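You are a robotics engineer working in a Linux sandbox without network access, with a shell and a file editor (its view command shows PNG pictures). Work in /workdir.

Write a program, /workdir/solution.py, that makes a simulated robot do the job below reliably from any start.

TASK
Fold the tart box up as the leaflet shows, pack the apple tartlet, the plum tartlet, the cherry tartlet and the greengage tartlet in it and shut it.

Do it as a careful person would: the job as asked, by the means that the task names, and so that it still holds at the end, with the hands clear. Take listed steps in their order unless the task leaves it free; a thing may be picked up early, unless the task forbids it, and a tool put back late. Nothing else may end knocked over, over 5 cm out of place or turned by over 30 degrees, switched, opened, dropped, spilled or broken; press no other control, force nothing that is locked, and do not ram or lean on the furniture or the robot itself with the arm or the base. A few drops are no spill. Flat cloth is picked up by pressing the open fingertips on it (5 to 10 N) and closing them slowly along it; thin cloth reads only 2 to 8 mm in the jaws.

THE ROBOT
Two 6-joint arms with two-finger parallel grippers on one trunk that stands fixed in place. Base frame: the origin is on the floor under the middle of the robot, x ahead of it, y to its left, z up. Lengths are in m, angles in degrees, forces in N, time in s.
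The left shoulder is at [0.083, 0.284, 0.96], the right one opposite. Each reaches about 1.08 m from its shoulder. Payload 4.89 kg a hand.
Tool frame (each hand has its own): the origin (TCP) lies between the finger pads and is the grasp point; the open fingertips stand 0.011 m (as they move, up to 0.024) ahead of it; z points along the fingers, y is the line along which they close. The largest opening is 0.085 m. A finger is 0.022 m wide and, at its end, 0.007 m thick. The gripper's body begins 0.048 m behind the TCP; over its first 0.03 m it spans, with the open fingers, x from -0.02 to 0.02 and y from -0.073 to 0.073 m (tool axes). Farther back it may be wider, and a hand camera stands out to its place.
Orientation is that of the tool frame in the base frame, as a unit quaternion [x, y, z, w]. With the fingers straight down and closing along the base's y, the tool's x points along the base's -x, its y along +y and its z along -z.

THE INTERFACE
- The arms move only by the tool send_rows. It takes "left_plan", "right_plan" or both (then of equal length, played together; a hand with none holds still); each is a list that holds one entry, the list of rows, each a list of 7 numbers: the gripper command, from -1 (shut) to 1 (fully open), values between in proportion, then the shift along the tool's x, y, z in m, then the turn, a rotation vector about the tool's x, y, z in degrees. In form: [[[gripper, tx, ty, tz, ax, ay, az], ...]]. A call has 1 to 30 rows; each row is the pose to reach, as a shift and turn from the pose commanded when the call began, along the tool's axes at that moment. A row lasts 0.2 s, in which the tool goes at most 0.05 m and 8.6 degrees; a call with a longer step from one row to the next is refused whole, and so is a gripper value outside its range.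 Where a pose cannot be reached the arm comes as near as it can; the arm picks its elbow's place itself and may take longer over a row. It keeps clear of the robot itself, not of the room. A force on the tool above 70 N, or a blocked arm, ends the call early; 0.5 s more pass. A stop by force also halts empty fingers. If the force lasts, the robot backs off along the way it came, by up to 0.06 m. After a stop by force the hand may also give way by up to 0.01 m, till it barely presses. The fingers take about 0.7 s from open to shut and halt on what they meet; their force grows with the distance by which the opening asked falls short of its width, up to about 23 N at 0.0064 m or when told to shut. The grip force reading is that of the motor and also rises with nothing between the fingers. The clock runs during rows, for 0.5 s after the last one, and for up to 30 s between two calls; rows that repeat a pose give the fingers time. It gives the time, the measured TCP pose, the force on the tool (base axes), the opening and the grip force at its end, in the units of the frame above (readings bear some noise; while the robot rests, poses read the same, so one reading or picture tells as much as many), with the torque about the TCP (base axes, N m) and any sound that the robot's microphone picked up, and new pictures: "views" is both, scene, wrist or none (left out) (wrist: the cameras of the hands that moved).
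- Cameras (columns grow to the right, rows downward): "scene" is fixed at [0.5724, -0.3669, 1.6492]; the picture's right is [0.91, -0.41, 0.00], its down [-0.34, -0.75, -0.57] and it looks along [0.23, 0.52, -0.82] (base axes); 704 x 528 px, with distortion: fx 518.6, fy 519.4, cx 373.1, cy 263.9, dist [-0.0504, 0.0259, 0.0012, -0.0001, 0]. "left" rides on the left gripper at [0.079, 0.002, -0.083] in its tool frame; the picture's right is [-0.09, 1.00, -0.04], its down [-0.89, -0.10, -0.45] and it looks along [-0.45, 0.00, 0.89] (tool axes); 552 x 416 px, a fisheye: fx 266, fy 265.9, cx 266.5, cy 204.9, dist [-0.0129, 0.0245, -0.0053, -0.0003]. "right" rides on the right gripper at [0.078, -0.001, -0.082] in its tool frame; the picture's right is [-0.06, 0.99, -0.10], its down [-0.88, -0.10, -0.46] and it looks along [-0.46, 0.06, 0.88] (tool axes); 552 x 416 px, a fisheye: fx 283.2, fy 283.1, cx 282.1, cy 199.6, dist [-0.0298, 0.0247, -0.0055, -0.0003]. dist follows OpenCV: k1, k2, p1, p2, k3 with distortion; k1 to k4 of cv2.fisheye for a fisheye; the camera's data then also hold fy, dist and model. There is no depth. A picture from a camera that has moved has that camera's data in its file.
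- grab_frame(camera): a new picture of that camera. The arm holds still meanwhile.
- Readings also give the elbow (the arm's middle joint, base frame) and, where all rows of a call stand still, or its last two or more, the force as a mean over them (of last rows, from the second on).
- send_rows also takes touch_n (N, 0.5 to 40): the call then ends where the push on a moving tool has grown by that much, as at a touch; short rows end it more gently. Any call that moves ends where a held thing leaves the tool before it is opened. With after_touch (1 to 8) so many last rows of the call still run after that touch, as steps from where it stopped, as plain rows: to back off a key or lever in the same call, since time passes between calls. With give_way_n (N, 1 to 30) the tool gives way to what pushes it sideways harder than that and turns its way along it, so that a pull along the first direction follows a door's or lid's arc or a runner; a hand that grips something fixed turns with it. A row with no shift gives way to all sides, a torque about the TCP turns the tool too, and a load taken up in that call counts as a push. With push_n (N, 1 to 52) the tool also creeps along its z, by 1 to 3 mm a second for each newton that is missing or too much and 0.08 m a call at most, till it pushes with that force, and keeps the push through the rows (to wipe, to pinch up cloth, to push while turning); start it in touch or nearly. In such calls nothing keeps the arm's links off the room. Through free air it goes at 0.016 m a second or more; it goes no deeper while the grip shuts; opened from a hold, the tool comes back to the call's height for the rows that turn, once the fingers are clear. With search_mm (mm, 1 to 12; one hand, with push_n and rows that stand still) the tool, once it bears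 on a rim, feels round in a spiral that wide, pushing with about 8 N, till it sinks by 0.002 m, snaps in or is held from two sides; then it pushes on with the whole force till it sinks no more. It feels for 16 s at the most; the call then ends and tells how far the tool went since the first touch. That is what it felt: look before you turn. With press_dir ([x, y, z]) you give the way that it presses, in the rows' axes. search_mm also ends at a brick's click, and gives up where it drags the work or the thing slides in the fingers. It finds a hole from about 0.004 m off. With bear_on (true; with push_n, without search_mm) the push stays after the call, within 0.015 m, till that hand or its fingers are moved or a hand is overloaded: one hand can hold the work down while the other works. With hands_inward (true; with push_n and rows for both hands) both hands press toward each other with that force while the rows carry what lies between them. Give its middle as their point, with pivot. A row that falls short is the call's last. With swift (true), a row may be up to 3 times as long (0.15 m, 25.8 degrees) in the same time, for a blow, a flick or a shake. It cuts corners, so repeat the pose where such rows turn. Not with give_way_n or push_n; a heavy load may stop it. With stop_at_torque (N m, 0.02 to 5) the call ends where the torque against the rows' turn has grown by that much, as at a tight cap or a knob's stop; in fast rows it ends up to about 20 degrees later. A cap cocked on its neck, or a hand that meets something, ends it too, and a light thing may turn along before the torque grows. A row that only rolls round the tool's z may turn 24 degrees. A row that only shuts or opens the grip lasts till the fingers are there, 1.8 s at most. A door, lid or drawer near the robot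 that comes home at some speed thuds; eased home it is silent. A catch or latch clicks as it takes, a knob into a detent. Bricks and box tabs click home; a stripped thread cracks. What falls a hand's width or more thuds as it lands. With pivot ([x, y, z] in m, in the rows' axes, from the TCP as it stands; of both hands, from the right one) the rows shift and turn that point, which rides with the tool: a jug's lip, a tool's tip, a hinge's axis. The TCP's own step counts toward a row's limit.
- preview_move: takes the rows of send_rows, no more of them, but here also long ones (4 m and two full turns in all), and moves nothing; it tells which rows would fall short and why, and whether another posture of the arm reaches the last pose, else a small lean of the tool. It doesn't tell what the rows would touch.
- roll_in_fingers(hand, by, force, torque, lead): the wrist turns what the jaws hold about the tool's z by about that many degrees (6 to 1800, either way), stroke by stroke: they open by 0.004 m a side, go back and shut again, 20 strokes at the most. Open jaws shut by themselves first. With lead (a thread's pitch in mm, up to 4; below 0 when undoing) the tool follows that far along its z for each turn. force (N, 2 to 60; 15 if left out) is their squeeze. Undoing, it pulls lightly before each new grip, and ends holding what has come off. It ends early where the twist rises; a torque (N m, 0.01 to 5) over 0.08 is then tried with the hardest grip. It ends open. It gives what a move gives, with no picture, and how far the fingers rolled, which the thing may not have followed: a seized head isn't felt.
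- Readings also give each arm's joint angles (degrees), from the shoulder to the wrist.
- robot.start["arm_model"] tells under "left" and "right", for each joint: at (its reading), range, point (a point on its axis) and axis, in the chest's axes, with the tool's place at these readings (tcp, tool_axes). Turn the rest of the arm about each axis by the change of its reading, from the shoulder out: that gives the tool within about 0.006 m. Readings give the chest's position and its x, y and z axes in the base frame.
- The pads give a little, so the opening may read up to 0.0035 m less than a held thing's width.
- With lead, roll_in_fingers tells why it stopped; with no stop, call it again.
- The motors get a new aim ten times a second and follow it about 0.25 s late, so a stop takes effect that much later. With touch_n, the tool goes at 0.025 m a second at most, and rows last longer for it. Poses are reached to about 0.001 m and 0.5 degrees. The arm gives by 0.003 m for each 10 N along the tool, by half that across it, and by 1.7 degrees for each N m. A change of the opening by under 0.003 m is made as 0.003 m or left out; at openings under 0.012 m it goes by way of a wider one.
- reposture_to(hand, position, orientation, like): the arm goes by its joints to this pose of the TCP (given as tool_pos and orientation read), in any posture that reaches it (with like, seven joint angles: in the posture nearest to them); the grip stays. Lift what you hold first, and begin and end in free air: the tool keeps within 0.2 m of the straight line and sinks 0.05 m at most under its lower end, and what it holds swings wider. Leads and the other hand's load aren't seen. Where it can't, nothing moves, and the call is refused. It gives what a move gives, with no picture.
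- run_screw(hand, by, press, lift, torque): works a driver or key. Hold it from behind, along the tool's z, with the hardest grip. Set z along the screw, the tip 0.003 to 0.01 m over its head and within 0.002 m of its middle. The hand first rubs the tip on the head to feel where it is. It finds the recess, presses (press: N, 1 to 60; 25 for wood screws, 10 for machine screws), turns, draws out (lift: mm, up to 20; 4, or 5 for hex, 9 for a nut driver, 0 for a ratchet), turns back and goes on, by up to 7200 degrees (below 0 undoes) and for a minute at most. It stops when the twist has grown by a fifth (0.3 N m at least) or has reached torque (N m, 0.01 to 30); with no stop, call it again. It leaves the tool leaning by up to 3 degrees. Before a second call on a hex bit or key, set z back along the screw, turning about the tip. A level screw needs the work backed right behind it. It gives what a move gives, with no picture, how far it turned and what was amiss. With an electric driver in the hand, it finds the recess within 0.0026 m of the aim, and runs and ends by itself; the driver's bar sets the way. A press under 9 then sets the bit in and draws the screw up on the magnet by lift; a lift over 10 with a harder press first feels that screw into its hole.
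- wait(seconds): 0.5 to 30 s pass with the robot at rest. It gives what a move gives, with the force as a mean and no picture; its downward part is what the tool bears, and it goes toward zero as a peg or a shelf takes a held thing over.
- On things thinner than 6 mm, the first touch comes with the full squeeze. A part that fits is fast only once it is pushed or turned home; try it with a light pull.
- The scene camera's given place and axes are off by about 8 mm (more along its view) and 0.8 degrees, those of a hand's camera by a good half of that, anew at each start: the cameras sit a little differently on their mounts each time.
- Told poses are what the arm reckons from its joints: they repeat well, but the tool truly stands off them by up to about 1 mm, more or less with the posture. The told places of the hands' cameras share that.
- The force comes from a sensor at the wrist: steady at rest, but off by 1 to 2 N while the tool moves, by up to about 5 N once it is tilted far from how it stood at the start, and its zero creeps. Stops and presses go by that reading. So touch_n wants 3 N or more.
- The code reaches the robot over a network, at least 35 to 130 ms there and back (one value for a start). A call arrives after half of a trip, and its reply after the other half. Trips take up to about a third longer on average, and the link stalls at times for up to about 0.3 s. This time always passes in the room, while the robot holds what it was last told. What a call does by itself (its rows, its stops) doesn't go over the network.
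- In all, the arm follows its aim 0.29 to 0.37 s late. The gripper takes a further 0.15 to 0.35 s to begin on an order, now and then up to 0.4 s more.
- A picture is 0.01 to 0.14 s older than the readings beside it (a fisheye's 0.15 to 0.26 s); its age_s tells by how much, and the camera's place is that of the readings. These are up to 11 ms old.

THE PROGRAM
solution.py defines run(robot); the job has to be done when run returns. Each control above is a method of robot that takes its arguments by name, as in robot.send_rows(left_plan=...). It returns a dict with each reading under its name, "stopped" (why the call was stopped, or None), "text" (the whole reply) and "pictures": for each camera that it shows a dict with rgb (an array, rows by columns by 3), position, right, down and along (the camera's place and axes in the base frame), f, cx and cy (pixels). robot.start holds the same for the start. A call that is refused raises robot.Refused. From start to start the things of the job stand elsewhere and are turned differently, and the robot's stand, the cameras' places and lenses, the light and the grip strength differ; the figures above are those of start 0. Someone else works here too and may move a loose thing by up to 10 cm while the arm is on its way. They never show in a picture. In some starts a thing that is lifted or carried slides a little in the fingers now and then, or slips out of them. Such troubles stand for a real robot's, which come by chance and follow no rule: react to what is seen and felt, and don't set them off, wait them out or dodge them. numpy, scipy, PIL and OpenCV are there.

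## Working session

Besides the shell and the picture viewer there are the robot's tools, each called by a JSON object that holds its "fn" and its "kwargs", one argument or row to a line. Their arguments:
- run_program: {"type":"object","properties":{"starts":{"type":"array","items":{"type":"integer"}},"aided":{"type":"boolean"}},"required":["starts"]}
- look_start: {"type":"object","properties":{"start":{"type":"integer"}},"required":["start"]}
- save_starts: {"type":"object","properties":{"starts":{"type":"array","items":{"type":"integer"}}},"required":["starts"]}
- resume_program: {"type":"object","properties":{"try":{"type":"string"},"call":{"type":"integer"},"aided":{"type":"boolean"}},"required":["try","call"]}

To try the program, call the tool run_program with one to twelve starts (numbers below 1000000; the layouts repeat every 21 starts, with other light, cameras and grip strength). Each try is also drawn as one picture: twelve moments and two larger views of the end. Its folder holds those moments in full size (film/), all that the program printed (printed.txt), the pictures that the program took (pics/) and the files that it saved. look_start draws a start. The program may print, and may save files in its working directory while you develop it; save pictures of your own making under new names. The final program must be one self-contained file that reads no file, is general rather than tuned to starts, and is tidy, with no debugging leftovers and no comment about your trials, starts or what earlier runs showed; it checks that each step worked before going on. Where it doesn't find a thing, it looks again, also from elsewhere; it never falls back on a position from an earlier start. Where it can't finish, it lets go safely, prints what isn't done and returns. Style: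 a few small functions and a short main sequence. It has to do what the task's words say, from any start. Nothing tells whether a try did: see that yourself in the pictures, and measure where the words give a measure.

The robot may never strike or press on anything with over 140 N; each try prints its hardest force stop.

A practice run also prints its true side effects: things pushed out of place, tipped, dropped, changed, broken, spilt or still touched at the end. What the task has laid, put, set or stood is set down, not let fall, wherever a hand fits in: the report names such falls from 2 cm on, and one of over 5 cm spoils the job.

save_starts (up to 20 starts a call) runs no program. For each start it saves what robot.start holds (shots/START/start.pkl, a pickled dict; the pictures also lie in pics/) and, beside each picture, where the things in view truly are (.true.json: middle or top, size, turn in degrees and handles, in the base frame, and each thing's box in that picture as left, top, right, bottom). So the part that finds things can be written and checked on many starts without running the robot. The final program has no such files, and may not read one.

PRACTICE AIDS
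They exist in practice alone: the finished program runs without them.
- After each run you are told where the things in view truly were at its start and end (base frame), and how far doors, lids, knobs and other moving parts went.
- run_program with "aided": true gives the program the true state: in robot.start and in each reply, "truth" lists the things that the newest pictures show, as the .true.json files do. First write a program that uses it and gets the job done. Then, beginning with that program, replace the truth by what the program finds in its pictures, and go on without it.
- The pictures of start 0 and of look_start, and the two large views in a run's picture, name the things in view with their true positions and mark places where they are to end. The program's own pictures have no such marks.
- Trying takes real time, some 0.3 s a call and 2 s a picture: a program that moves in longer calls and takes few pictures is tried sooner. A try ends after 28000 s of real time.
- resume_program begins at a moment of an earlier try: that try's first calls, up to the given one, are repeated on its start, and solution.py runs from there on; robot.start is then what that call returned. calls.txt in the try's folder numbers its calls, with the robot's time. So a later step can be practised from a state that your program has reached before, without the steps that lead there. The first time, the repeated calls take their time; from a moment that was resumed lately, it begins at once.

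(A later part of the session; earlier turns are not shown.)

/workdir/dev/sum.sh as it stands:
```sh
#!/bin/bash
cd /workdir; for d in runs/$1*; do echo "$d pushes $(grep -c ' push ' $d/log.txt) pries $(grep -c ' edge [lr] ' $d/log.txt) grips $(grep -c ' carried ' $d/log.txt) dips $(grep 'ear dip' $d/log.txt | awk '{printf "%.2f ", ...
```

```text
truly, at the start (base frame, m): tart box middle [0.746, 0.252, 0.741], turned 16.0 degrees; apple tartlet middle [0.808, -0.144, 0.761], turned 160.0 degrees; tart box inside top [0.746, 0.254, 0.742], turned 16.0 degrees; plum tartlet middle [0.889, -0.107, 0.761], turned -162.0 degrees; cherry tartlet middle [0.763, -0.068, 0.761], turned -20.0 degrees; greengage tartlet middle [0.831, -0.019, 0.761], turned 21.0 degrees; tart box left back ear middle [0.615, 0.328, 0.741], turned to 0.0 degrees (shut 90.0, open 0.0); tart box back wall middle [0.715, 0.357, 0.741], turned to -0.0 degrees (shut 90.0, open 0.0); tart box left lid wing middle [0.595, 0.435, 0.741], turned to 0.0 degrees (shut 90.0, open 0.0); tart box lid middle [0.686, 0.458, 0.741], turned to -0.0 degrees (shut 90.0, open 0.0); tart box left side middle [0.646, 0.223, 0.741], turned to 0.0 degrees (shut 90.0, open 0.0); tart box right back ear middle [0.816, 0.386, 0.741], turned to 0.0 degrees (shut 90.0, open 0.0); tart box right lid wing middle [0.776, 0.487, 0.741], turned to 0.0 degrees (shut 90.0, open 0.0); tart box lid flap middle [0.658, 0.554, 0.741], turned to 0.0 degrees (shut 90.0, open 0.0); tart box right side middle [0.847, 0.281, 0.741], turned to -0.0 degrees (shut 90.0, open 0.0); tart box left front ear middle [0.676, 0.117, 0.741], turned to -0.0 degrees (shut 90.0, open 0.0)
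truly, at the end (base frame, m): tart box middle [0.731, 0.178, 0.741], turned 0.0 degrees; tart box inside top [0.731, 0.179, 0.742], turned 0.0 degrees; tart box lid middle [0.731, 0.185, 0.791], turned to 92.9 degrees (shut 90.0, open 0.0); tart box wall top middle [0.731, 0.097, 0.792], turned to 92.6 degrees (shut 90.0, open 0.0); tart box lid flap middle [0.731, 0.105, 0.77], turned to 86.8 degrees (shut 90.0, open 0.0); tart box right lid wing middle [0.806, 0.182, 0.771], turned to 88.0 degrees (shut 90.0, open 0.0); tart box inner wall middle [0.731, 0.1, 0.766], turned to 86.6 degrees (shut 90.0, open 0.0); tart box front wall middle [0.731, 0.093, 0.766], turned to 89.5 degrees (shut 90.0, open 0.0); tart box right side middle [0.81, 0.178, 0.766], turned to 89.7 degrees (shut 90.0, open 0.0); tart box left lid wing middle [0.656, 0.181, 0.771], turned to 89.1 degrees (shut 90.0, open 0.0); tart box left front ear middle [0.681, 0.097, 0.767], turned to 89.6 degrees (shut 90.0, open 0.0); tart box left side middle [0.651, 0.177, 0.766], turned to 89.5 degrees (shut 90.0, open 0.0); tart box back wall middle [0.73, 0.263, 0.766], turned to 87.5 degrees (shut 90.0, open 0.0); tart box left back ear middle [0.68, 0.258, 0.767], turned to 89.4 degrees (shut 90.0, open 0.0); pastry board middle [0.824, -0.065, 0.745], turned 33.0 degrees
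truly, parts that move: tart box left back ear turns from 90 (shut) to 0 (open) degrees: 0 at the start, -28.2 to 145.6 on the way, 89.4 at the end; tart box back wall turns from 90 (shut) to 0 (open) degrees: -0 at the start, -0.1 to 90.5 on the way, 87.5 at the end; tart box left lid wing turns from 90 (shut) to 0 (open) degrees: 0 at the start, -1.2 to 152 on the way, 89.1 at the end; tart box lid turns from 90 (shut) to 0 (open) degrees: -0 at the start, -0.4 to 92.9 on the way, 92.9 at the end; tart box left side turns from 90 (shut) to 0 (open) degrees: 0 at the start, -1.9 to 146.9 on the way, 89.5 at the end; tart box right back ear turns from 90 (shut) to 0 (open) degrees: 0 at the start, -26.4 to 148.6 on the way, 89.4 at the end; tart box right lid wing turns from 90 (shut) to 0 (open) degrees: 0 at the start, 0 to 150.2 on the way, 88 at the end; tart box lid flap turns from 90 (shut) to 0 (open) degrees: 0 at the start, 0 to 117.3 on the way, 86.8 at the end

start 32: the program ran to its end; ended at 1117 s after 476 calls; force stops 0; side effects: none; picture: runs/080_start32/film.png
truly, at the start (base frame, m): tart box middle [0.791, 0.231, 0.734], turned 173.0 degrees; apple tartlet middle [0.946, -0.164, 0.755], turned -161.0 degrees; tart box inside top [0.791, 0.229, 0.736], turned 173.0 degrees; plum tartlet middle [1.063, -0.243, 0.755], turned 142.0 degrees; cherry tartlet middle [1.013, -0.141, 0.755], turned -121.0 degrees; greengage tartlet middle [1.0, -0.286, 0.755], turned 115.0 degrees; tart box right back ear middle [0.674, 0.135, 0.734], turned to 0.0 degrees (shut 90.0, open 0.0); tart box right side middle [0.687, 0.243, 0.734], turned to -0.0 degrees (shut 90.0, open 0.0); tart box right lid wing middle [0.672, 0.026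, 0.734], turned to 0.0 degrees (shut 90.0, open 0.0); tart box back wall middle [0.778, 0.122, 0.734], turned to -0.0 degrees (shut 90.0, open 0.0); tart box lid middle [0.766, 0.018, 0.734], turned to 0.0 degrees (shut 90.0, open 0.0); tart box right front ear middle [0.7, 0.352, 0.734], turned to -0.0 degrees (shut 90.0, open 0.0); tart box lid flap middle [0.754, -0.081, 0.734], turned to 0.0 degrees (shut 90.0, open 0.0); tart box front wall middle [0.804, 0.34, 0.734], turned to -0.0 degrees (shut 90.0, open 0.0); tart box left back ear middle [0.882, 0.11, 0.734], turned to 0.0 degrees (shut 90.0, open 0.0); tart box left lid wing middle [0.859, 0.004, 0.734], turned to 0.0 degrees (shut 90.0, open 0.0)
truly, at the end (base frame, m): tart box middle [0.744, 0.001, 0.734], turned 1.0 degrees; tart box inside top [0.744, 0.003, 0.736], turned 1.0 degrees; cherry tartlet middle [0.774, 0.034, 0.745], turned -116.0 degrees; tart box lid middle [0.743, 0.008, 0.786], turned to 92.2 degrees (shut 90.0, open 0.0); tart box wall top middle [0.745, -0.08, 0.785], turned to 92.6 degrees (shut 90.0, open 0.0); tart box lid flap middle [0.744, -0.072, 0.765], turned to 87.4 degrees (shut 90.0, open 0.0); tart box right lid wing middle [0.819, 0.006, 0.766], turned to 87.9 degrees (shut 90.0, open 0.0); tart box inner wall middle [0.745, -0.076, 0.76], turned to 86.6 degrees (shut 90.0, open 0.0); tart box front wall middle [0.745, -0.083, 0.76], turned to 89.5 degrees (shut 90.0, open 0.0); tart box right side middle [0.823, 0.002, 0.76], turned to 89.7 degrees (shut 90.0, open 0.0); tart box left lid wing middle [0.669, 0.004, 0.766], turned to 89.0 degrees (shut 90.0, open 0.0); tart box left front ear middle [0.695, -0.081, 0.76], turned to 89.6 degrees (shut 90.0, open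 0.0); tart box left side middle [0.664, 0.0, 0.76], turned to 89.7 degrees (shut 90.0, open 0.0); tart box back wall middle [0.742, 0.086, 0.76], turned to 87.5 degrees (shut 90.0, open 0.0); tart box left back ear middle [0.692, 0.081, 0.76], turned to 89.4 degrees (shut 90.0, open 0.0); pastry board middle [1.005, -0.223, 0.739], turned -154.0 degrees
truly, parts that move: tart box right back ear turns from 90 (shut) to 0 (open) degrees: 0 at the start, -26.3 to 148.5 on the way, 89.4 at the end; tart box right side turns from 90 (shut) to 0 (open) degrees: -0 at the start, -0 to 145.7 on the way, 89.7 at the end; tart box right lid wing turns from 90 (shut) to 0 (open) degrees: 0 at the start, 0 to 149 on the way, 87.9 at the end; tart box back wall turns from 90 (shut) to 0 (open) degrees: -0 at the start, -1.4 to 90.5 on the way, 87.5 at the end; tart box lid turns from 90 (shut) to 0 (open) degrees: 0 at the start, -1.5 to 92.2 on the way, 92.2 at the end; tart box right front ear turns from 90 (shut) to 0 (open) degrees: -0 at the start, -26.3 to 145.6 on the way, 89.6 at the end; tart box lid flap turns from 90 (shut) to 0 (open) degrees: 0 at the start, 0 to 117.2 on the way, 87.4 at the end; tart box front wall turns from 90 (shut) to 0 (open) degrees: -0 at the start, -0 to 90.5 on the way, 89.5 at the end

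start 33: the program ran to its end; ended at 926 s after 420 calls; force stops 0; side effects: none; picture: runs/080_start33/film.png
truly, at the start (base frame, m): tart box middle [0.726, 0.116, 0.741], turned -9.0 degrees; apple tartlet middle [1.059, -0.214, 0.762], turned 102.0 degrees; tart box inside top [0.726, 0.118, 0.742], turned -9.0 degrees; plum tartlet middle [1.018, -0.125, 0.762], turned -13.0 degrees; cherry tartlet middle [0.977, -0.26, 0.762], turned 120.0 degrees; greengage tartlet middle [0.927, -0.164, 0.762], turned 102.0 degrees; tart box left back ear middle [0.64, 0.241, 0.741], turned to 0.0 degrees (shut 90.0, open 0.0); tart box left side middle [0.623, 0.133, 0.741], turned to -0.0 degrees (shut 90.0, open 0.0); tart box back wall middle [0.743, 0.225, 0.741], turned to -0.0 degrees (shut 90.0, open 0.0); tart box left lid wing middle [0.667, 0.346, 0.741], turned to 0.0 degrees (shut 90.0, open 0.0); tart box lid middle [0.76, 0.328, 0.741], turned to 0.0 degrees (shut 90.0, open 0.0); tart box left front ear middle [0.606, 0.024, 0.741], turned to -0.0 degrees (shut 90.0, open 0.0); tart box front wall middle [0.709, 0.008, 0.741], turned to -0.0 degrees (shut 90.0, open 0.0); tart box right back ear middle [0.846, 0.208, 0.741], turned to 0.0 degrees (shut 90.0, open 0.0); tart box right side middle [0.829, 0.1, 0.741], turned to -0.0 degrees (shut 90.0, open 0.0); tart box wall top middle [0.704, -0.021, 0.741], turned to -0.0 degrees (shut 90.0, open 0.0)
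truly, at the end (base frame, m): tart box middle [0.745, 0.073, 0.741], turned -5.0 degrees; tart box inside top [0.745, 0.075, 0.742], turned -5.0 degrees; tart box lid middle [0.745, 0.08, 0.792], turned to 92.3 degrees (shut 90.0, open 0.0); tart box wall top middle [0.737, -0.007, 0.792], turned to 91.5 degrees (shut 90.0, open 0.0); tart box lid flap middle [0.738, 0.001, 0.771], turned to 87.3 degrees (shut 90.0, open 0.0); tart box right lid wing middle [0.82, 0.07, 0.772], turned to 87.9 degrees (shut 90.0, open 0.0); tart box inner wall middle [0.737, -0.004, 0.767], turned to 87.7 degrees (shut 90.0, open 0.0); tart box front wall middle [0.737, -0.011, 0.767], turned to 89.4 degrees (shut 90.0, open 0.0); tart box right side middle [0.823, 0.066, 0.767], turned to 89.6 degrees (shut 90.0, open 0.0); tart box left lid wing middle [0.67, 0.084, 0.772], turned to 89.1 degrees (shut 90.0, open 0.0); tart box left front ear middle [0.687, -0.003, 0.767], turned to 89.6 degrees (shut 90.0, open 0.0); tart box left side middle [0.666, 0.081, 0.767], turned to 89.6 degrees (shut 90.0, open 0.0); tart box back wall middle [0.753, 0.158, 0.767], turned to 87.5 degrees (shut 90.0, open 0.0); tart box left back ear middle [0.702, 0.159, 0.767], turned to 89.4 degrees (shut 90.0, open 0.0); pastry board middle [1.002, -0.19, 0.746], turned -65.0 degrees
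truly, parts that move: tart box left back ear turns from 90 (shut) to 0 (open) degrees: 0 at the start, -35.3 to 146.3 on the way, 89.4 at the end; tart box left side turns from 90 (shut) to 0 (open) degrees: -0 at the start, -0 to 148.5 on the way, 89.6 at the end; tart box back wall turns from 90 (shut) to 0 (open) degrees: -0 at the start, -0.1 to 90.5 on the way, 87.5 at the end; tart box left lid wing turns from 90 (shut) to 0 (open) degrees: 0 at the start, 0 to 152.1 on the way, 89.1 at the end; tart box lid turns from 90 (shut) to 0 (open) degrees: 0 at the start, -0.5 to 92.3 on the way, 92.3 at the end; tart box left front ear turns from 90 (shut) to 0 (open) degrees: -0 at the start, -35.3 to 144.4 on the way, 89.6 at the end; tart box front wall turns from 90 (shut) to 0 (open) degrees: -0 at the start, -0 to 90.6 on the way, 89.4 at the end; tart box right back ear turns from 90 (shut) to 0 (open) degrees: 0 at the start, -24 to 147.5 on the way, 89.4 at the end

start 35: the program ran to its end; ended at 826 s after 371 calls; force stops 0; side effects: none; picture: runs/080_start35/film.png
truly, at the start (base frame, m): tart box middle [0.768, 0.201, 0.734], turned -34.0 degrees; apple tartlet middle [0.653, -0.445, 0.755], turned -121.0 degrees; tart box inside top [0.769, 0.203, 0.736], turned -34.0 degrees; plum tartlet middle [0.707, -0.376, 0.755], turned -127.0 degrees; cherry tartlet middle [0.777, -0.382, 0.755], turned -75.0 degrees; greengage tartlet middle [0.772, -0.489, 0.755], turned -157.0 degrees; tart box left front ear middle [0.62, 0.17, 0.734], turned to -0.0 degrees (shut 90.0, open 0.0); pastry board middle [0.738, -0.417, 0.739], turned -107.0 degrees; tart box inner wall middle [0.674, 0.064, 0.734], turned to 0.0 degrees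 (shut 90.0, open 0.0); tart box wall top middle [0.69, 0.087, 0.734], turned to -0.0 degrees (shut 90.0, open 0.0); tart box front wall middle [0.706, 0.111, 0.734], turned to -0.0 degrees (shut 90.0, open 0.0); tart box left side middle [0.682, 0.261, 0.734], turned to -0.0 degrees (shut 90.0, open 0.0); tart box right front ear middle [0.792, 0.052, 0.734], turned to -0.0 degrees (shut 90.0, open 0.0); tart box right side middle [0.855, 0.142, 0.734], turned to -0.0 degrees (shut 90.0, open 0.0)
truly, at the end (base frame, m): tart box middle [0.711, -0.002, 0.734], turned -5.0 degrees; tart box inside top [0.711, -0.001, 0.736], turned -5.0 degrees; tart box lid middle [0.711, 0.004, 0.782], turned to 93.8 degrees (shut 90.0, open 0.0); tart box wall top middle [0.703, -0.083, 0.786], turned to 88.2 degrees (shut 90.0, open 0.0); tart box inner wall middle [0.704, -0.079, 0.761], turned to 91.0 degrees (shut 90.0, open 0.0); tart box right lid wing middle [0.786, -0.005, 0.762], turned to 88.7 degrees (shut 90.0, open 0.0); tart box lid flap middle [0.704, -0.075, 0.758], turned to 86.1 degrees (shut 90.0, open 0.0); tart box front wall middle [0.703, -0.086, 0.76], turned to 89.4 degrees (shut 90.0, open 0.0); tart box right side middle [0.789, -0.009, 0.76], turned to 89.6 degrees (shut 90.0, open 0.0); tart box left front ear middle [0.654, -0.078, 0.76], turned to 89.6 degrees (shut 90.0, open 0.0); tart box left lid wing middle [0.636, 0.008, 0.762], turned to 88.1 degrees (shut 90.0, open 0.0); tart box left side middle [0.632, 0.005, 0.76], turned to 89.8 degrees (shut 90.0, open 0.0); tart box right back ear middle [0.768, 0.074, 0.76], turned to 89.5 degrees (shut 90.0, open 0.0); tart box back wall middle [0.718, 0.082, 0.76], turned to 88.6 degrees (shut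 90.0, open 0.0); tart box left back ear middle [0.668, 0.083, 0.76], turned to 89.5 degrees (shut 90.0, open 0.0); pastry board middle [0.738, -0.417, 0.739], turned -107.0 degrees
truly, parts that move: tart box left front ear turns from 90 (shut) to 0 (open) degrees: -0 at the start, -39.9 to 145.2 on the way, 89.6 at the end; tart box inner wall turns from 90 (shut) to 0 (open) degrees: 0 at the start, 0 to 128.8 on the way, 91 at the end; tart box wall top turns from 90 (shut) to 0 (open) degrees: -0 at the start, -0 to 89.4 on the way, 88.2 at the end; tart box front wall turns from 90 (shut) to 0 (open) degrees: -0 at the start, -0 to 90.6 on the way, 89.4 at the end; tart box left side turns from 90 (shut) to 0 (open) degrees: -0 at the start, -0 to 149.6 on the way, 89.8 at the end; tart box right front ear turns from 90 (shut) to 0 (open) degrees: -0 at the start, -27 to 144.7 on the way, 89.6 at the end; tart box right side turns from 90 (shut) to 0 (open) degrees: -0 at the start, -0 to 145.9 on the way, 89.6 at the end; tart box left back ear turns from 90 (shut) to 0 (open) degrees: 0 at the start, -39.9 to 147.2 on the way, 89.5 at the end

start 38: the program ran to its end; ended at 890 s after 398 calls; force stops 0; side effects: none; picture: runs/080_start38/film.png
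truly, at the start (base frame, m): tart box middle [0.697, 0.223, 0.737], turned -8.0 degrees; apple tartlet middle [0.815, -0.226, 0.759], turned 31.0 degrees; tart box inside top [0.698, 0.225, 0.738], turned -8.0 degrees; plum tartlet middle [0.898, -0.132, 0.759], turned 92.0 degrees; cherry tartlet middle [0.825, -0.062, 0.759], turned 115.0 degrees; greengage tartlet middle [0.745, -0.176, 0.759], turned 64.0 degrees; tart box left front ear middle [0.578, 0.129, 0.737], turned to -0.0 degrees (shut 90.0, open 0.0); tart box left side middle [0.594, 0.238, 0.737], turned to -0.0 degrees (shut 90.0, open 0.0); tart box front wall middle [0.682, 0.115, 0.737], turned to -0.0 degrees (shut 90.0, open 0.0); tart box wall top middle [0.678, 0.086, 0.737], turned to -0.0 degrees (shut 90.0, open 0.0); tart box inner wall middle [0.674, 0.058, 0.737], turned to 0.0 degrees (shut 90.0, open 0.0); tart box left back ear middle [0.609, 0.346, 0.737], turned to 0.0 degrees (shut 90.0, open 0.0); tart box back wall middle [0.713, 0.332, 0.737], turned to -0.0 degrees (shut 90.0, open 0.0); tart box right front ear middle [0.785, 0.1, 0.737], turned to -0.0 degrees (shut 90.0, open 0.0); tart box right side middle [0.801, 0.209, 0.737], turned to -0.0 degrees (shut 90.0, open 0.0); pastry board middle [0.811, -0.158, 0.742], turned 134.0 degrees
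truly, at the end (base frame, m): tart box middle [0.716, 0.123, 0.737], turned 3.0 degrees; tart box inside top [0.716, 0.124, 0.738], turned 3.0 degrees; tart box lid middle [0.716, 0.128, 0.785], turned to 92.9 degrees (shut 90.0, open 0.0); tart box wall top middle [0.72, 0.042, 0.788], turned to 89.5 degrees (shut 90.0, open 0.0); tart box inner wall middle [0.72, 0.046, 0.763], turned to 89.7 degrees (shut 90.0, open 0.0); tart box right lid wing middle [0.791, 0.129, 0.765], turned to 88.1 degrees (shut 90.0, open 0.0); tart box lid flap middle [0.72, 0.049, 0.76], turned to 87.2 degrees (shut 90.0, open 0.0); tart box front wall middle [0.72, 0.038, 0.763], turned to 89.4 degrees (shut 90.0, open 0.0); tart box right side middle [0.795, 0.127, 0.763], turned to 89.5 degrees (shut 90.0, open 0.0); tart box left front ear middle [0.67, 0.039, 0.763], turned to 89.6 degrees (shut 90.0, open 0.0); tart box left lid wing middle [0.641, 0.122, 0.765], turned to 88.6 degrees (shut 90.0, open 0.0); tart box left side middle [0.637, 0.119, 0.763], turned to 89.5 degrees (shut 90.0, open 0.0); tart box right back ear middle [0.763, 0.206, 0.763], turned to 89.6 degrees (shut 90.0, open 0.0); tart box back wall middle [0.712, 0.207, 0.763], turned to 89.5 degrees (shut 90.0, open 0.0); tart box left back ear middle [0.661, 0.201, 0.763], turned to 89.6 degrees (shut 90.0, open 0.0); pastry board middle [0.811, -0.158, 0.742], turned 134.0 degrees
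truly, parts that move: tart box left front ear turns from 90 (shut) to 0 (open) degrees: -0 at the start, -43.2 to 145.9 on the way, 89.6 at the end; tart box left side turns from 90 (shut) to 0 (open) degrees: -0 at the start, -0 to 150.5 on the way, 89.5 at the end; tart box front wall turns from 90 (shut) to 0 (open) degrees: -0 at the start, -0 to 90.6 on the way, 89.4 at the end; tart box wall top turns from 90 (shut) to 0 (open) degrees: -0 at the start, -0 to 90.9 on the way, 89.5 at the end; tart box inner wall turns from 90 (shut) to 0 (open) degrees: 0 at the start, 0 to 131.1 on the way, 89.7 at the end; tart box left back ear turns from 90 (shut) to 0 (open) degrees: 0 at the start, -43.1 to 147.6 on the way, 89.6 at the end; tart box back wall turns from 90 (shut) to 0 (open) degrees: -0 at the start, -0.1 to 90.5 on the way, 89.5 at the end; tart box right front ear turns from 90 (shut) to 0 (open) degrees: -0 at the start, -27.1 to 144.6 on the way, 89.6 at the end

start 40: the program ran to its end; ended at 849 s after 391 calls; force stops 0; side effects: none; picture: runs/080_start40/film.png
truly, at the start (base frame, m): tart box middle [0.741, 0.286, 0.739], turned 17.0 degrees; apple tartlet middle [0.809, -0.114, 0.76], turned 117.0 degrees; tart box inside top [0.741, 0.287, 0.74], turned 17.0 degrees; plum tartlet middle [0.887, -0.179, 0.76], turned 127.0 degrees; cherry tartlet middle [0.759, -0.194, 0.76], turned 177.0 degrees; greengage tartlet middle [0.845, -0.242, 0.76], turned 52.0 degrees; tart box left side middle [0.641, 0.255, 0.739], turned to -0.0 degrees (shut 90.0, open 0.0); tart box left front ear middle [0.674, 0.15, 0.739], turned to -0.0 degrees (shut 90.0, open 0.0); tart box front wall middle [0.774, 0.181, 0.739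], turned to -0.0 degrees (shut 90.0, open 0.0); tart box wall top middle [0.782, 0.153, 0.739], turned to -0.0 degrees (shut 90.0, open 0.0); tart box left back ear middle [0.609, 0.359, 0.739], turned to 0.0 degrees (shut 90.0, open 0.0); tart box inner wall middle [0.791, 0.126, 0.739], turned to -0.0 degrees (shut 90.0, open 0.0); tart box back wall middle [0.709, 0.391, 0.739], turned to -0.0 degrees (shut 90.0, open 0.0); tart box right side middle [0.841, 0.317, 0.739], turned to -0.0 degrees (shut 90.0, open 0.0); tart box right front ear middle [0.874, 0.212, 0.739], turned to -0.0 degrees (shut 90.0, open 0.0); tart box left lid wing middle [0.587, 0.466, 0.739], turned to 0.0 degrees (shut 90.0, open 0.0)
truly, at the end (base frame, m): tart box middle [0.716, 0.122, 0.739], turned 4.0 degrees; tart box inside top [0.716, 0.124, 0.74], turned 4.0 degrees; tart box lid middle [0.715, 0.129, 0.787], turned to 94.7 degrees (shut 90.0, open 0.0); tart box wall top middle [0.722, 0.041, 0.79], turned to 92.4 degrees (shut 90.0, open 0.0); tart box inner wall middle [0.722, 0.045, 0.764], turned to 86.8 degrees (shut 90.0, open 0.0); tart box lid flap middle [0.721, 0.05, 0.762], turned to 85.0 degrees (shut 90.0, open 0.0); tart box right lid wing middle [0.79, 0.132, 0.767], turned to 88.7 degrees (shut 90.0, open 0.0); tart box front wall middle [0.722, 0.038, 0.765], turned to 89.5 degrees (shut 90.0, open 0.0); tart box right side middle [0.795, 0.128, 0.765], turned to 89.7 degrees (shut 90.0, open 0.0); tart box left front ear middle [0.672, 0.037, 0.765], turned to 89.6 degrees (shut 90.0, open 0.0); tart box left lid wing middle [0.641, 0.121, 0.767], turned to 89.5 degrees (shut 90.0, open 0.0); tart box left side middle [0.637, 0.116, 0.765], turned to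 89.7 degrees (shut 90.0, open 0.0); tart box back wall middle [0.709, 0.207, 0.765], turned to 87.7 degrees (shut 90.0, open 0.0); tart box left back ear middle [0.659, 0.199, 0.765], turned to 89.5 degrees (shut 90.0, open 0.0); pastry board middle [0.813, -0.163, 0.744], turned 57.0 degrees; leaflet middle [1.08, 0.366, 0.87], turned -71.0 degrees
truly, parts that move: tart box left side turns from 90 (shut) to 0 (open) degrees: -0 at the start, -0 to 150.7 on the way, 89.7 at the end; tart box left front ear turns from 90 (shut) to 0 (open) degrees: -0 at the start, -44 to 146.2 on the way, 89.6 at the end; tart box front wall turns from 90 (shut) to 0 (open) degrees: -0 at the start, -0 to 90.5 on the way, 89.5 at the end; tart box wall top turns from 90 (shut) to 0 (open) degrees: -0 at the start, -0 to 93.9 on the way, 92.4 at the end; tart box left back ear turns from 90 (shut) to 0 (open) degrees: 0 at the start, -44 to 147.4 on the way, 89.5 at the end; tart box inner wall turns from 90 (shut) to 0 (open) degrees: -0 at the start, -0 to 124.7 on the way, 86.8 at the end; tart box back wall turns from 90 (shut) to 0 (open) degrees: -0 at the start, -0.1 to 90.5 on the way, 87.7 at the end; tart box right side turns from 90 (shut) to 0 (open) degrees: -0 at the start, -0 to 145.9 on the way, 89.7 at the end
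```

```bash
cd /workdir && dev/sum.sh 080
```

```text
runs/080_start22 pushes 2 pries 6 grips 4 dips 0.40 0.43 0.27 0.37  shut 1.00 
#391 849s == done shut_lid true [-0.9 -2.3 -0.4] -0.4 tilt 0 BW=88 FW=90 IW=87 LBE=90 LFE=90 LLW=88 LS=90 L=95 LF=85 RLW=88 RS=90 WT=93
runs/080_start25 pushes 1 pries 6 grips 4 dips 0.36 0.40 0.31 0.41  shut 1.00 
#393 875s == done shut_lid true [-0.2 -1.3 -0.1] -0.0 tilt 0 BW=88 FW=90 IW=87 LBE=90 LFE=90 LLW=89 LS=90 L=95 LF=85 RBE=90 RLW=88 RS=90 WT=92
runs/080_start26 pushes 3 pries 6 grips 7 dips 0.57 0.32 0.32 0.32  shut 1.00 
#531 1119s == done shut_lid true [ 0.8 -1.2  0.5] -0.3 tilt 0 BW=88 FW=89 IW=88 LBE=89 LFE=90 LLW=89 LS=90 L=92 LF=88 RLW=88 RS=90 WT=91
runs/080_start27 pushes 1 pries 6 grips 4 dips 0.40 0.29 0.32 0.36  shut 1.00 
#384 866s == done shut_lid true [ 0.7 -2.3 -0. ] 0.0 tilt 0 BW=88 FW=89 IW=88 LBE=89 LFE=90 LLW=89 LS=90 L=93 LF=87 RBE=89 RLW=88 RS=90 WT=91
runs/080_start28 pushes 1 pries 6 grips 4 dips 0.40 0.45 0.45 0.52  shut 1.00 
#376 872s == done shut_lid true [-0.5 -1.9 -0.1] -0.3 tilt 0 BW=88 FW=90 IW=87 LBE=90 LFE=90 LLW=89 LS=90 L=95 LF=85 RBE=90 RLW=88 RS=90 WT=92
runs/080_start30 pushes 1 pries 6 grips 4 dips 0.35 0.46 0.37 0.48  shut 1.00 
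#376 854s == done shut_lid true [ 0.3 -1.5 -0.4] 0.1 tilt 0 BW=89 FW=90 IW=87 LBE=90 LFE=90 LLW=89 LS=90 L=93 LF=87 RLW=89 RS=90 WT=92
runs/080_start31 pushes 3 pries 6 grips 4 dips 0.55 0.50 0.40 0.39  shut 1.00 
#395 859s == done shut_lid true [ 2.5 -1.4 -0. ] -0.1 tilt 0 BW=88 FW=90 IW=87 LBE=89 LFE=90 LLW=89 LS=90 L=93 LF=87 RLW=88 RS=90 WT=93
runs/080_start32 pushes 4 pries 6 grips 6 dips 0.43 0.29 0.42 0.41  shut 1.00 
#476 1117s == done shut_lid true [ 0.4 -1.6  0.1] 0.1 tilt 0 BW=88 FW=90 IW=87 LBE=89 LFE=90 LLW=89 LS=90 L=92 LF=87 RLW=88 RS=90 WT=93
runs/080_start33 pushes 0 pries 6 grips 6 dips 0.48 0.45 0.25 0.30  shut 1.00 
#420 926s == done shut_lid true [ 0.5 -2.1 -0.5] 0.2 tilt 0 BW=88 FW=89 IW=88 LBE=89 LFE=90 LLW=89 LS=90 L=92 LF=87 RLW=88 RS=90 WT=92
runs/080_start35 pushes 1 pries 6 grips 4 dips 0.27 0.32 0.36 0.42  shut 1.00 
#371 826s == done shut_lid true [ 0.1 -2.  -1.3] 0.1 tilt 0 BW=89 FW=89 IW=91 LBE=90 LFE=90 LLW=88 LS=90 L=94 LF=86 RBE=90 RLW=89 RS=90 WT=88
runs/080_start38 pushes 1 pries 6 grips 4 dips 0.35 0.39 0.27 0.32  shut 1.00 
#398 889s == done shut_lid true [ 0.3 -1.  -0.3] -0.2 tilt 0 BW=90 FW=89 IW=90 LBE=90 LFE=90 LLW=89 LS=90 L=93 LF=87 RBE=90 RLW=88 RS=90 WT=90
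runs/080_start40 pushes 1 pries 6 grips 4 dips 0.23 0.28 0.40 0.48  shut 1.00 
#391 849s == done shut_lid true [ 1.4 -1.6 -0.1] -0.1 tilt 0 BW=88 FW=90 IW=87 LBE=90 LFE=90 LLW=90 LS=90 L=95 LF=85 RLW=89 RS=90 WT=92
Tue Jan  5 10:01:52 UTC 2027
```

View /workdir/runs/080_start32/film.png

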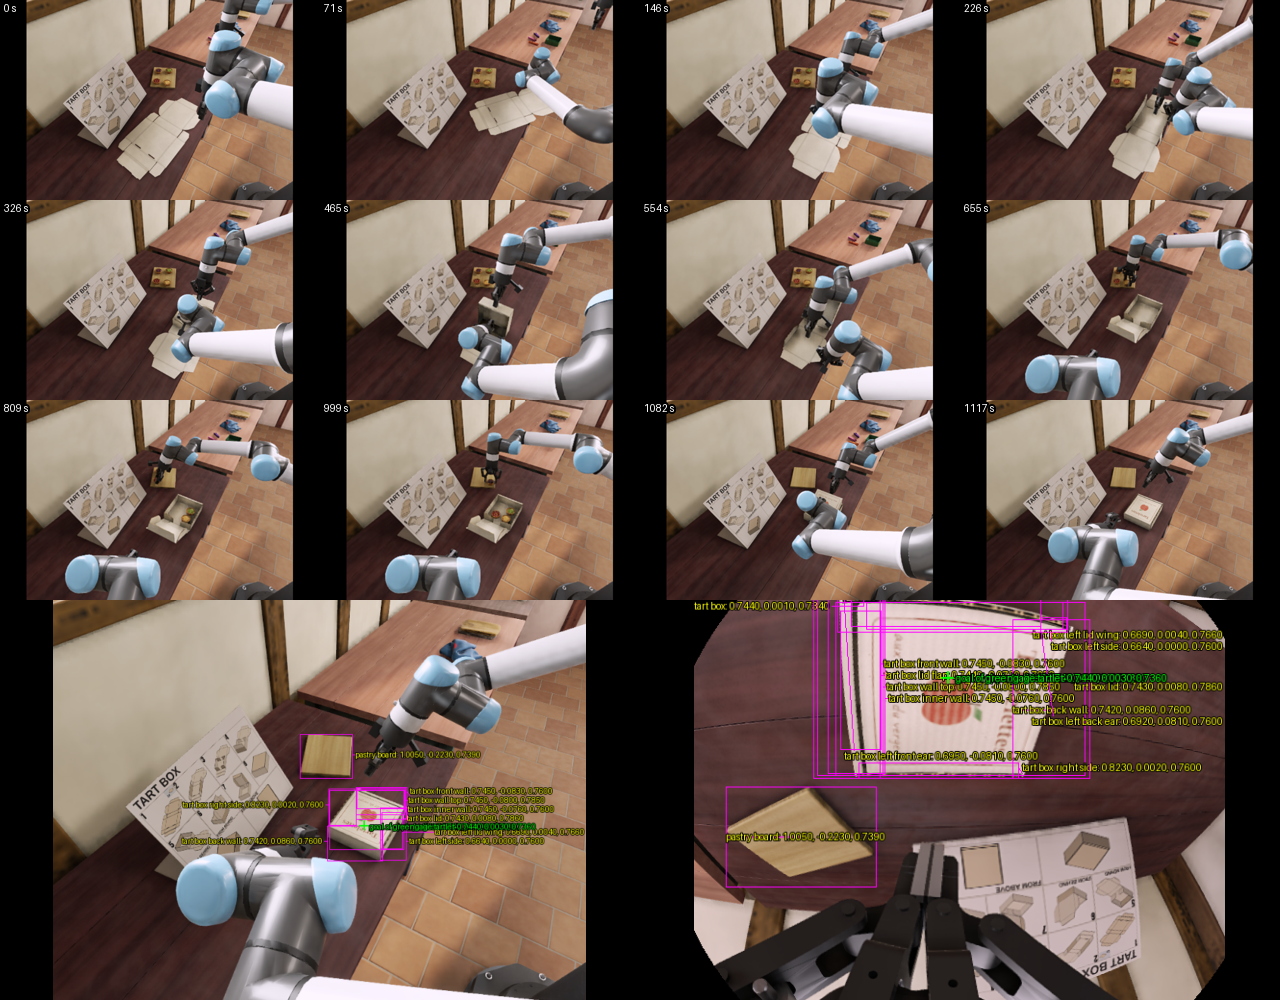

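```bash
cd /workdir && cat src/g_lid.py src/h_pack.py src/i_main.py dev/final.py
```

```text
# ---------------------------------------------------------------- the back wall and the lid

BACK_CREASE = np.array([84, CARD / 2])


def rocked(y, z, angle):
    """Where a point of the tray gets to when the tray rocks up on its back crease."""
    return BACK_CREASE + turn(-UP * angle)[:2, :2] @ ([y, z] - BACK_CREASE)


def against(box, point, facing, lean):
    """The pose in which the shut fingers touch, at this y and z, a face that is turned this way."""
    return box.pose(0, *(point + 7 * abs(cos(facing + lean)) * heading(facing)), 180, 0, lean)


def find_tray(bench):
    return bench.locate(bench.right, TRAY, bench.box.pose(0, -10, 50, 270, 0, -10), 210)


def shift_tray(bench, choose_place):
    """Carries the tray by its near side wall to the chosen place."""
    hand = bench.right

    def grip(box, height):
        return box.pose(-79, 12, 32 + height, 270, 0, -25)

    for _ in range(4):
        find_tray(bench)
        box, goal = bench.box, choose_place(bench)
        if np.linalg.norm(goal.origin - box.origin) < 6 and abs(goal.yaw - box.yaw) < 1.5:
            return
        hand.hover(grip(box, 60), grip(box, 32), width=30)
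        if hand.move(grip(box, 0), touch_n=6):
            hand.move(width=0, dwell=4)
            NOTE("pinch", hand, box)
            if hand.read("opening") > 0.001:
                hand.move(grip(box, 6), grip(goal, 6), grip(goal, 0), step=12, dwell=2)
                bench.box = goal
        hand.move(width=30, dwell=3)
        hand.move(raised(hand.pose, 60))
    raise Trouble("the tray could not be moved")


def raise_back(bench):
    """The left hand holds the back wall flat while the right rolls the tray up square to it."""
    left, right = bench.left, bench.right
    left.move(bench.box.pose(0, 260, 120, 180, 0, 45), width=0)
    shift_tray(bench, packing_place)
    box = bench.box
    right.hover(edge_at(box, -100, 90, -42), edge_at(box, -97, 38, -42))
    left.hover(box.pose(0, 160, 70, 180, 0, 45), box.pose(0, 126, 25, 180, 0, 45))
    left.pin(box.pose(0, 120, CARD, 180, 0, 45))
    right.move(edge_at(box, -85, 38, -42), step=4, dwell=2)
    right.press(box.axes[:, 1], 5)
    NOTE("front", right, box)
    y = box.local(right.pose[:3])[1] + 7 * cos(42)
    arc = [against(box, rocked(y, 38, a), 180 - a, -42 + a / 4) for a in range(0, 91, 3)]
    right.move(*arc, dwell=2)
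    NOTE("back up", right, box, True)
    folded = right.press(-UP, 5)
    right.move(*arc[:12:-1], edge_at(box, *rocked(y - 12, 38, 30), -35), edge_at(box, *rocked(y - 50, 38, 30), -35))
    NOTE("released", left, box, True)
    left.move(raised(left.pose, 16), step=4)
    left.hover(box.pose(0, 120, 50, 180, 0, 15), box.pose(0, 120, 200, 180, 0, 15), step=12)
    if not folded:
        raise Trouble("the back wall was not folded")


def fold_lid_panels(bench):
    """The right hand rocks the lid down onto the table and holds it; the left folds its wings and flap."""
    left, right, box = bench.left, bench.right, bench.box
    arc = [box.pose(0, *(BACK_CREASE + 94 * heading(a) + [0, 5]), 180, 0, -25) for a in range(55, 4, -5)]
    left.move(box.pose(-50, 360, 240, 90))
    right.hover(box.pose(0, -90, 190, 180, 0, -25), box.pose(0, 90, 190, 180, 0, -25), arc[0], width=0)
    right.move(*arc)
    right.pin(box.pose(0, 178, CARD, 180, 0, -25))
    NOTE("lid down", right, box, True)
    bench.locate(left, LID, box.pose(0, 280, 0, 90), 260)
    for side in (1, -1):
        fold_panel(left, bench.box.at(side * 74.6, 215, 90 - side * 90), 43, side * 90, 158, side * 40)
    left.move(bench.box.pose(0, 350, 90, 90))
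    fold_panel(left, bench.box.at(0, 293, 90), 44, 90, 122)
    NOTE("flap", left, box, True)
    left.move(bench.box.pose(0, 420, 140, 180, 0, 30))
    right.move(raised(right.pose, 16), step=4)
    right.hover(*(raised(pose, 10) for pose in arc[::-1]))
    right.move(*(box.pose(0, *rocked(-80, 58, a), 180, 0, -4) for a in range(54, -1, -6)))
    right.press(-UP, 45)
    NOTE("repressed", right, box, True)
    right.move(raised(right.pose, 50))


def on_lid(box, back, lid):
    """The pose that touches the outside of the lid, at these angles of the back wall and of the lid."""
    angle = back + lid
    point = BACK_CREASE + 51 * heading(back) + (130 - lid / 2) * heading(angle) + CARD / 2 * heading(angle - 90)
    return against(box, point, angle - 90, np.interp(angle, [70, 147], [60, 30]))


def spanning(box, slope):
    """The pose in which one open finger backs the back wall and the other holds the lid at this slope."""
    return box.pose(0, *([86, 38] + 40 * heading(170 - slope)), 180, 0, slope + 10)


def lower_lid(bench):
    """The right hand backs the front wall while the left swings the lid over till its wings are in."""
    left, right, box = bench.left, bench.right, bench.box
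    swing = [on_lid(box, back, 0) for back in range(25, 89, 8)] + [on_lid(box, 89, lid) for lid in range(2, 59, 8)]
    start = shifted(swing[0], box.axes @ [0, 50, -5])
    left.hover(raised(start, 130), start, width=0)
    right.hover(edge_at(box, -130, 150, -42), edge_at(box, -105, 40, -42), width=0)
    right.move(edge_at(box, -87, 40, -42), step=8)
    if not left.move(*swing, touch_n=15):
        raise Trouble("the lid's wings do not go in")
    NOTE("swung", left, box, True)
    left.move(width=80, dwell=4)
    left.move(box.pose(0, 62, 73, 180, 0, 30), spanning(box, 30), spanning(box, 23), step=8)
    NOTE("spanned", left, box, True)


def tuck_flap(bench):
    """The right hand bends the flap in over the front wall, and the left presses the lid home."""
    left, right, box = bench.left, bench.right, bench.box
    right.move(edge_at(box, -115, 45, -42), edge_at(box, -115, 92, -42))
    right.move(*(edge_at(box, y, z, -42) for y, z in ((-84, 92), (-75, 86), (-66, 84), (-68, 68))), step=6)
    NOTE("bent", right, box, True)
    left.move(spanning(box, 12), touch_n=20)
    NOTE("entered", left, box, True)
    right.move(edge_at(box, -105, 70, -42), edge_at(box, -105, 40, -42), edge_at(box, -87, 40, -42), step=10)
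    left.move(spanning(box, 5), spanning(box, -4), touch_n=15)
    NOTE("closed", left, box, True)
    left.wait(20)
    left.move(shifted(left.pose, box.axes @ [0, 10, 40]), step=8)
    left.move(box.pose(0, 100, 220, 180, 0, 20), box.pose(0, 300, 220, 180, 0, 45))
    right.move(edge_at(box, -130, 50, -42), edge_at(box, -140, 150, -42))


def lid_is_shut(bench):
    """Whether the lid's far and back edges, seen aslant, lie level with the rim."""
    hand, box = bench.right, bench.box
    view = hand.look(hand.viewpoint(box.pose(30, 0, 53, 180, -20, -10), 230))
    shares = [edges(view, box, trace(line, 53), 7)[1].mean() for line in ([(76, -70), (76, -10)], [(30, 84), (-30, 84)])]
    NOTE("shut share", *shares)
    return min(shares) > 0.5


def shut_lid(bench):
    shift_tray(bench, resting_place)
    for _ in range(3):
        lower_lid(bench)
        tuck_flap(bench)
        if lid_is_shut(bench):
            return
    raise Trouble("the lid springs open again")



# ---------------------------------------------------------------- the tartlets

RADIUS, HEIGHT = 29, 20
JAWS_OPEN, JAWS_LOOSE = 70, 62
SLOTS = np.array([(x, y, CARD + HEIGHT) for x in (-31, 31) for y in (34, -28)])


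def around(centre, span):
    return grid((-span, span), (-span, span), 0, 1) + centre


def off_box(box, points):
    return (np.abs(box.local(points)[..., :2] - [0, 100]) > [98, 200]).any(-1)


def standing(board, view, top):
    """Moves a top along the line of sight, to the height that goes with what the tartlet stands on."""
    on_board = (np.abs(board.local(top)[:2]) < BOARD[0, :, :2].max(0) + 12).all()
    sight = top - view.camera()[0]
    return top + sight * (board.origin[2] + on_board * BOARD_TOP + HEIGHT - top[2]) / sight[2]


def loose_tartlets(bench, count):
    """Looks for the tartlets outside the tray: over the board, and then round about."""
    hand, box, tops = bench.right, bench.box, []
    for spot in (bench.board.origin, (bench.board.origin + box.origin) / 2, box.world([120, -60, 0])):
        view = hand.look(hand.viewpoint(np.r_[spot, 180, 0, 0], 320))
        if spot is bench.board.origin:
            bench.board = find_board([view], box.origin[2], spot, lambda cells: off_box(box, cells))
        for top in find_tartlets(view, around(spot + 30 * UP, 210)):
            top = standing(bench.board, view, top)
            if off_box(box, top) and all(np.linalg.norm(top - other) > 40 for other in tops):
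                tops.append(top)
        if len(tops) >= count:
            break
    return tops[:count]


def choose_grip(bench, top, others, leans, width):
    """The grip on a tartlet's rim that is in reach and keeps clear of the others and of the tray's walls.

    The hand leans only about the line on which the jaws close, away from its camera."""
    camera, lean = (values.ravel() for values in np.meshgrid(np.arange(0, 360, 3), leans))
    away = -heading(camera).T
    poses = np.c_[top[:2] - 7 * sin(lean)[:, None] * away, top[2] - 6 - 7 * cos(lean), camera, lean[:, None] * away]
    bearing, spare_reach = bench.right.posture(poses)

    def clearance(spots, height, half_breadth, half_span):
        spots = (spots[:, None] - poses[:, :2] @ [1, 1j]) / (away @ [1, 1j]) - height * sin(lean) / cos(lean)
        return np.maximum(np.abs(spots.real) - half_breadth, np.abs(spots.imag) - half_span).min(0, initial=99)

    rims = np.add.outer(np.reshape(others, (-1, 3)) @ [1, 1j, 0], RADIUS * 1j ** np.arange(0, 4, 0.1)).ravel()
    margins = np.array([2 * clearance(rims, 6, (11 + 6 * sin(lean)) / cos(lean), width / 2 + 7),
                        2 * clearance(bench.box.world(WALLS[0]) @ [1, 1j, 0], 43, 14, width / 2 + 24),
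                        4 * spare_reach, 2 * (178 - np.abs((camera - bearing) % 360 - 180))])
    best = (shortfall(margins) + lean + np.abs(camera - 180) / 200).argmin()
    NOTE("grip", poses[best], margins[:, best])
    return poses[best]


def grip_force(hand):
    """A mean, since the reading flickers on soft things."""
    readings = [hand.read("gripper_force")]
    for _ in range(2):
        hand.wait(0.5)
        readings.append(hand.read("gripper_force"))
    return np.mean(readings)


def squeeze(hand):
    """Closes the jaws bit by bit till they hold lightly; returns whether they found anything."""
    forces = []
    for width in range(min(hand.width - 3, 61), 39, -3):
        hand.move(width=width, dwell=4)
        forces.append(grip_force(hand))
        NOTE("squeeze", width, round(forces[-1], 2))
        if sum(forces[-2:]) > 1.1:
            return True
    return False


def holds(hand):
    """Whether the tartlet is still in the jaws; a grip that has slackened is made good."""
    return grip_force(hand) > 0.25 or squeeze(hand)


def release(hand, width):
    hand.move(width=width, dwell=3)
    hand.move(shifted(hand.pose, -25 * hand.axes[:, 2]), step=8)
    hand.move(raised(hand.pose, 70))


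def take(bench, top, others):
    """Grips a tartlet after a last look at it; returns the hand's lean, or None if it holds nothing."""
    hand = bench.right
    grip = choose_grip(bench, top, others, range(12, 47, 2) if off_box(bench.box, top) else [12], JAWS_OPEN)
    seen = find_tartlets(hand.look(raised(grip, 80), raised(grip, 36), width=JAWS_OPEN), around(top, 50))
    if seen and np.linalg.norm(seen[0] - top) < 10:
        grip = shifted(grip, seen[0] - top)
        hand.move(raised(grip, 20), step=10)
        if hand.move(grip, step=2.5, touch_n=4) and squeeze(hand):
            return np.linalg.norm(grip[4:])
    release(hand, JAWS_OPEN)
    return None


def carry(bench, grip, others):
    """Carries the tartlet to above this grip, no higher than the walls and tartlets on the way require."""
    hand = bench.right
    track = np.linspace(hand.feasible(hand.pose), hand.feasible(grip), 25)
    things = np.vstack([bench.box.world(WALLS[0]), *others])
    near = np.linalg.norm(track[:, None, :2] - things[:, :2], axis=-1) < 68
    track[:, 2] = (near * things[:, 2]).max(1, initial=bench.box.origin[2] + BOARD_TOP) + 20
    track[:, 4:] = -np.linalg.norm(grip[4:]) * heading(track[:, 3]).T
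    hand.move(*track, step=20)


def put(bench, lean, top, others):
    """Sets the tartlet down with its top here, unless it slips out on the way."""
    hand = bench.right
    grip = choose_grip(bench, top, others, [lean], JAWS_LOOSE)
    hand.move(raised(hand.pose, 8), step=4, dwell=2)
    if holds(hand):
        carry(bench, grip, others)
    NOTE("carried", hand, bench.box, "right")
    if holds(hand):
        hand.move(raised(grip, min(26, hand.pose[2] - grip[2])), step=12)
        hand.move(raised(grip, -0.5), step=2.5, touch_n=4)
        NOTE("set", hand, bench.box)
    release(hand, JAWS_LOOSE)


def nearer_spot(bench, others):
    """The free spot on the board that is nearest to the right arm."""
    spots = bench.board.world(grid((-50, 51), (-70, 71), BOARD_TOP + HEIGHT, 5)).reshape(-1, 3)
    crowding = sum(np.maximum(80 - np.linalg.norm(spots - other, axis=1), 0) for other in others)
    return spots[(np.linalg.norm(spots - bench.right.shoulder, axis=1) + 5 * crowding).argmin()]


def pack(bench):
    """Sets the tartlets in the tray's corners; one that is too far off is first brought nearer."""
    for _ in range(16):
        view = find_tray(bench)
        slots = bench.box.world(SLOTS)
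        inside = find_tartlets(view, bench.box.world(grid((-74, 75), (-70, 76), CARD + HEIGHT, 1)), least=2.2)
        astray = [top for top in inside if np.linalg.norm(slots - top, axis=1).min() > 7]
        if len(inside) == len(slots) and not astray:
            return
        loose = [] if astray else loose_tartlets(bench, len(slots) - len(inside))
        if not astray + loose:
            raise Trouble("a tartlet is not to be seen")
        top = min(astray + loose, key=lambda top: np.linalg.norm(top - bench.right.shoulder))
        others = [other for other in inside + loose if other is not top]
        lean = take(bench, top, others)
        if lean:
            slot = max(slots, key=lambda slot: min([50] + [np.linalg.norm(slot - other) for other in others]))
            put(bench, lean, slot if lean < 19 else nearer_spot(bench, others), others)
    raise Trouble("the tartlets could not all be set in the box")


# ---------------------------------------------------------------- the job

def let_go(hand):
    """Sets down a tartlet if the hand holds one, opens the jaws and draws back."""
    try:
        hand.tcp, hand.axes = hand.measured()
        if hand.width > 39 and hand.read("gripper_force") > 0.5:
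            hand.move(raised(hand.pose, -70), step=2.5, touch_n=3)
        release(hand, min(hand.width + 20, 85))
    except (Trouble, hand.link.robot.Refused) as trouble:
        print(f"The {hand.side} hand could not draw back: {trouble}")


STEPS = [(survey, "find the blank"),
         (lay_out, "lay it within reach"),
         (fold_sides, "fold up the sides"),
         (fold_ears, "fold in the ears"),
         (raise_front, "raise the front wall"),
         (roll_inner_wall, "roll in the inner wall"),
         (raise_back, "raise the back wall"),
         (fold_lid_panels, "fold the lid's wings and flap"),
         (pack, "pack the tartlets"),
         (shut_lid, "shut the lid")]


def run(robot):
    bench = Bench(robot)
    for index, (step, _) in enumerate(STEPS):
        try:
            step(bench)
        except (Trouble, robot.Refused) as trouble:
            let_go(bench.right)
            let_go(bench.left)
            print(f"Stopped: {trouble}. Not done: {', '.join(name for _, name in STEPS[index:])}.")
            return
    print("The box is folded, packed and shut.")
import glob,re
s=''.join(open(f).read() for f in sorted(glob.glob('/workdir/src/*.py')))
s=''.join(l for l in s.splitlines(True) if not l.strip().startswith('NOTE('))
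s=re.sub(r'\n+(# -{20})',r'\n\n\n\1',s)
compile(s,'s','exec'); open('/workdir/solution.py','w').write(s); print(len(s.splitlines()),'lines; longest',max(map(len,s.splitlines())))
```

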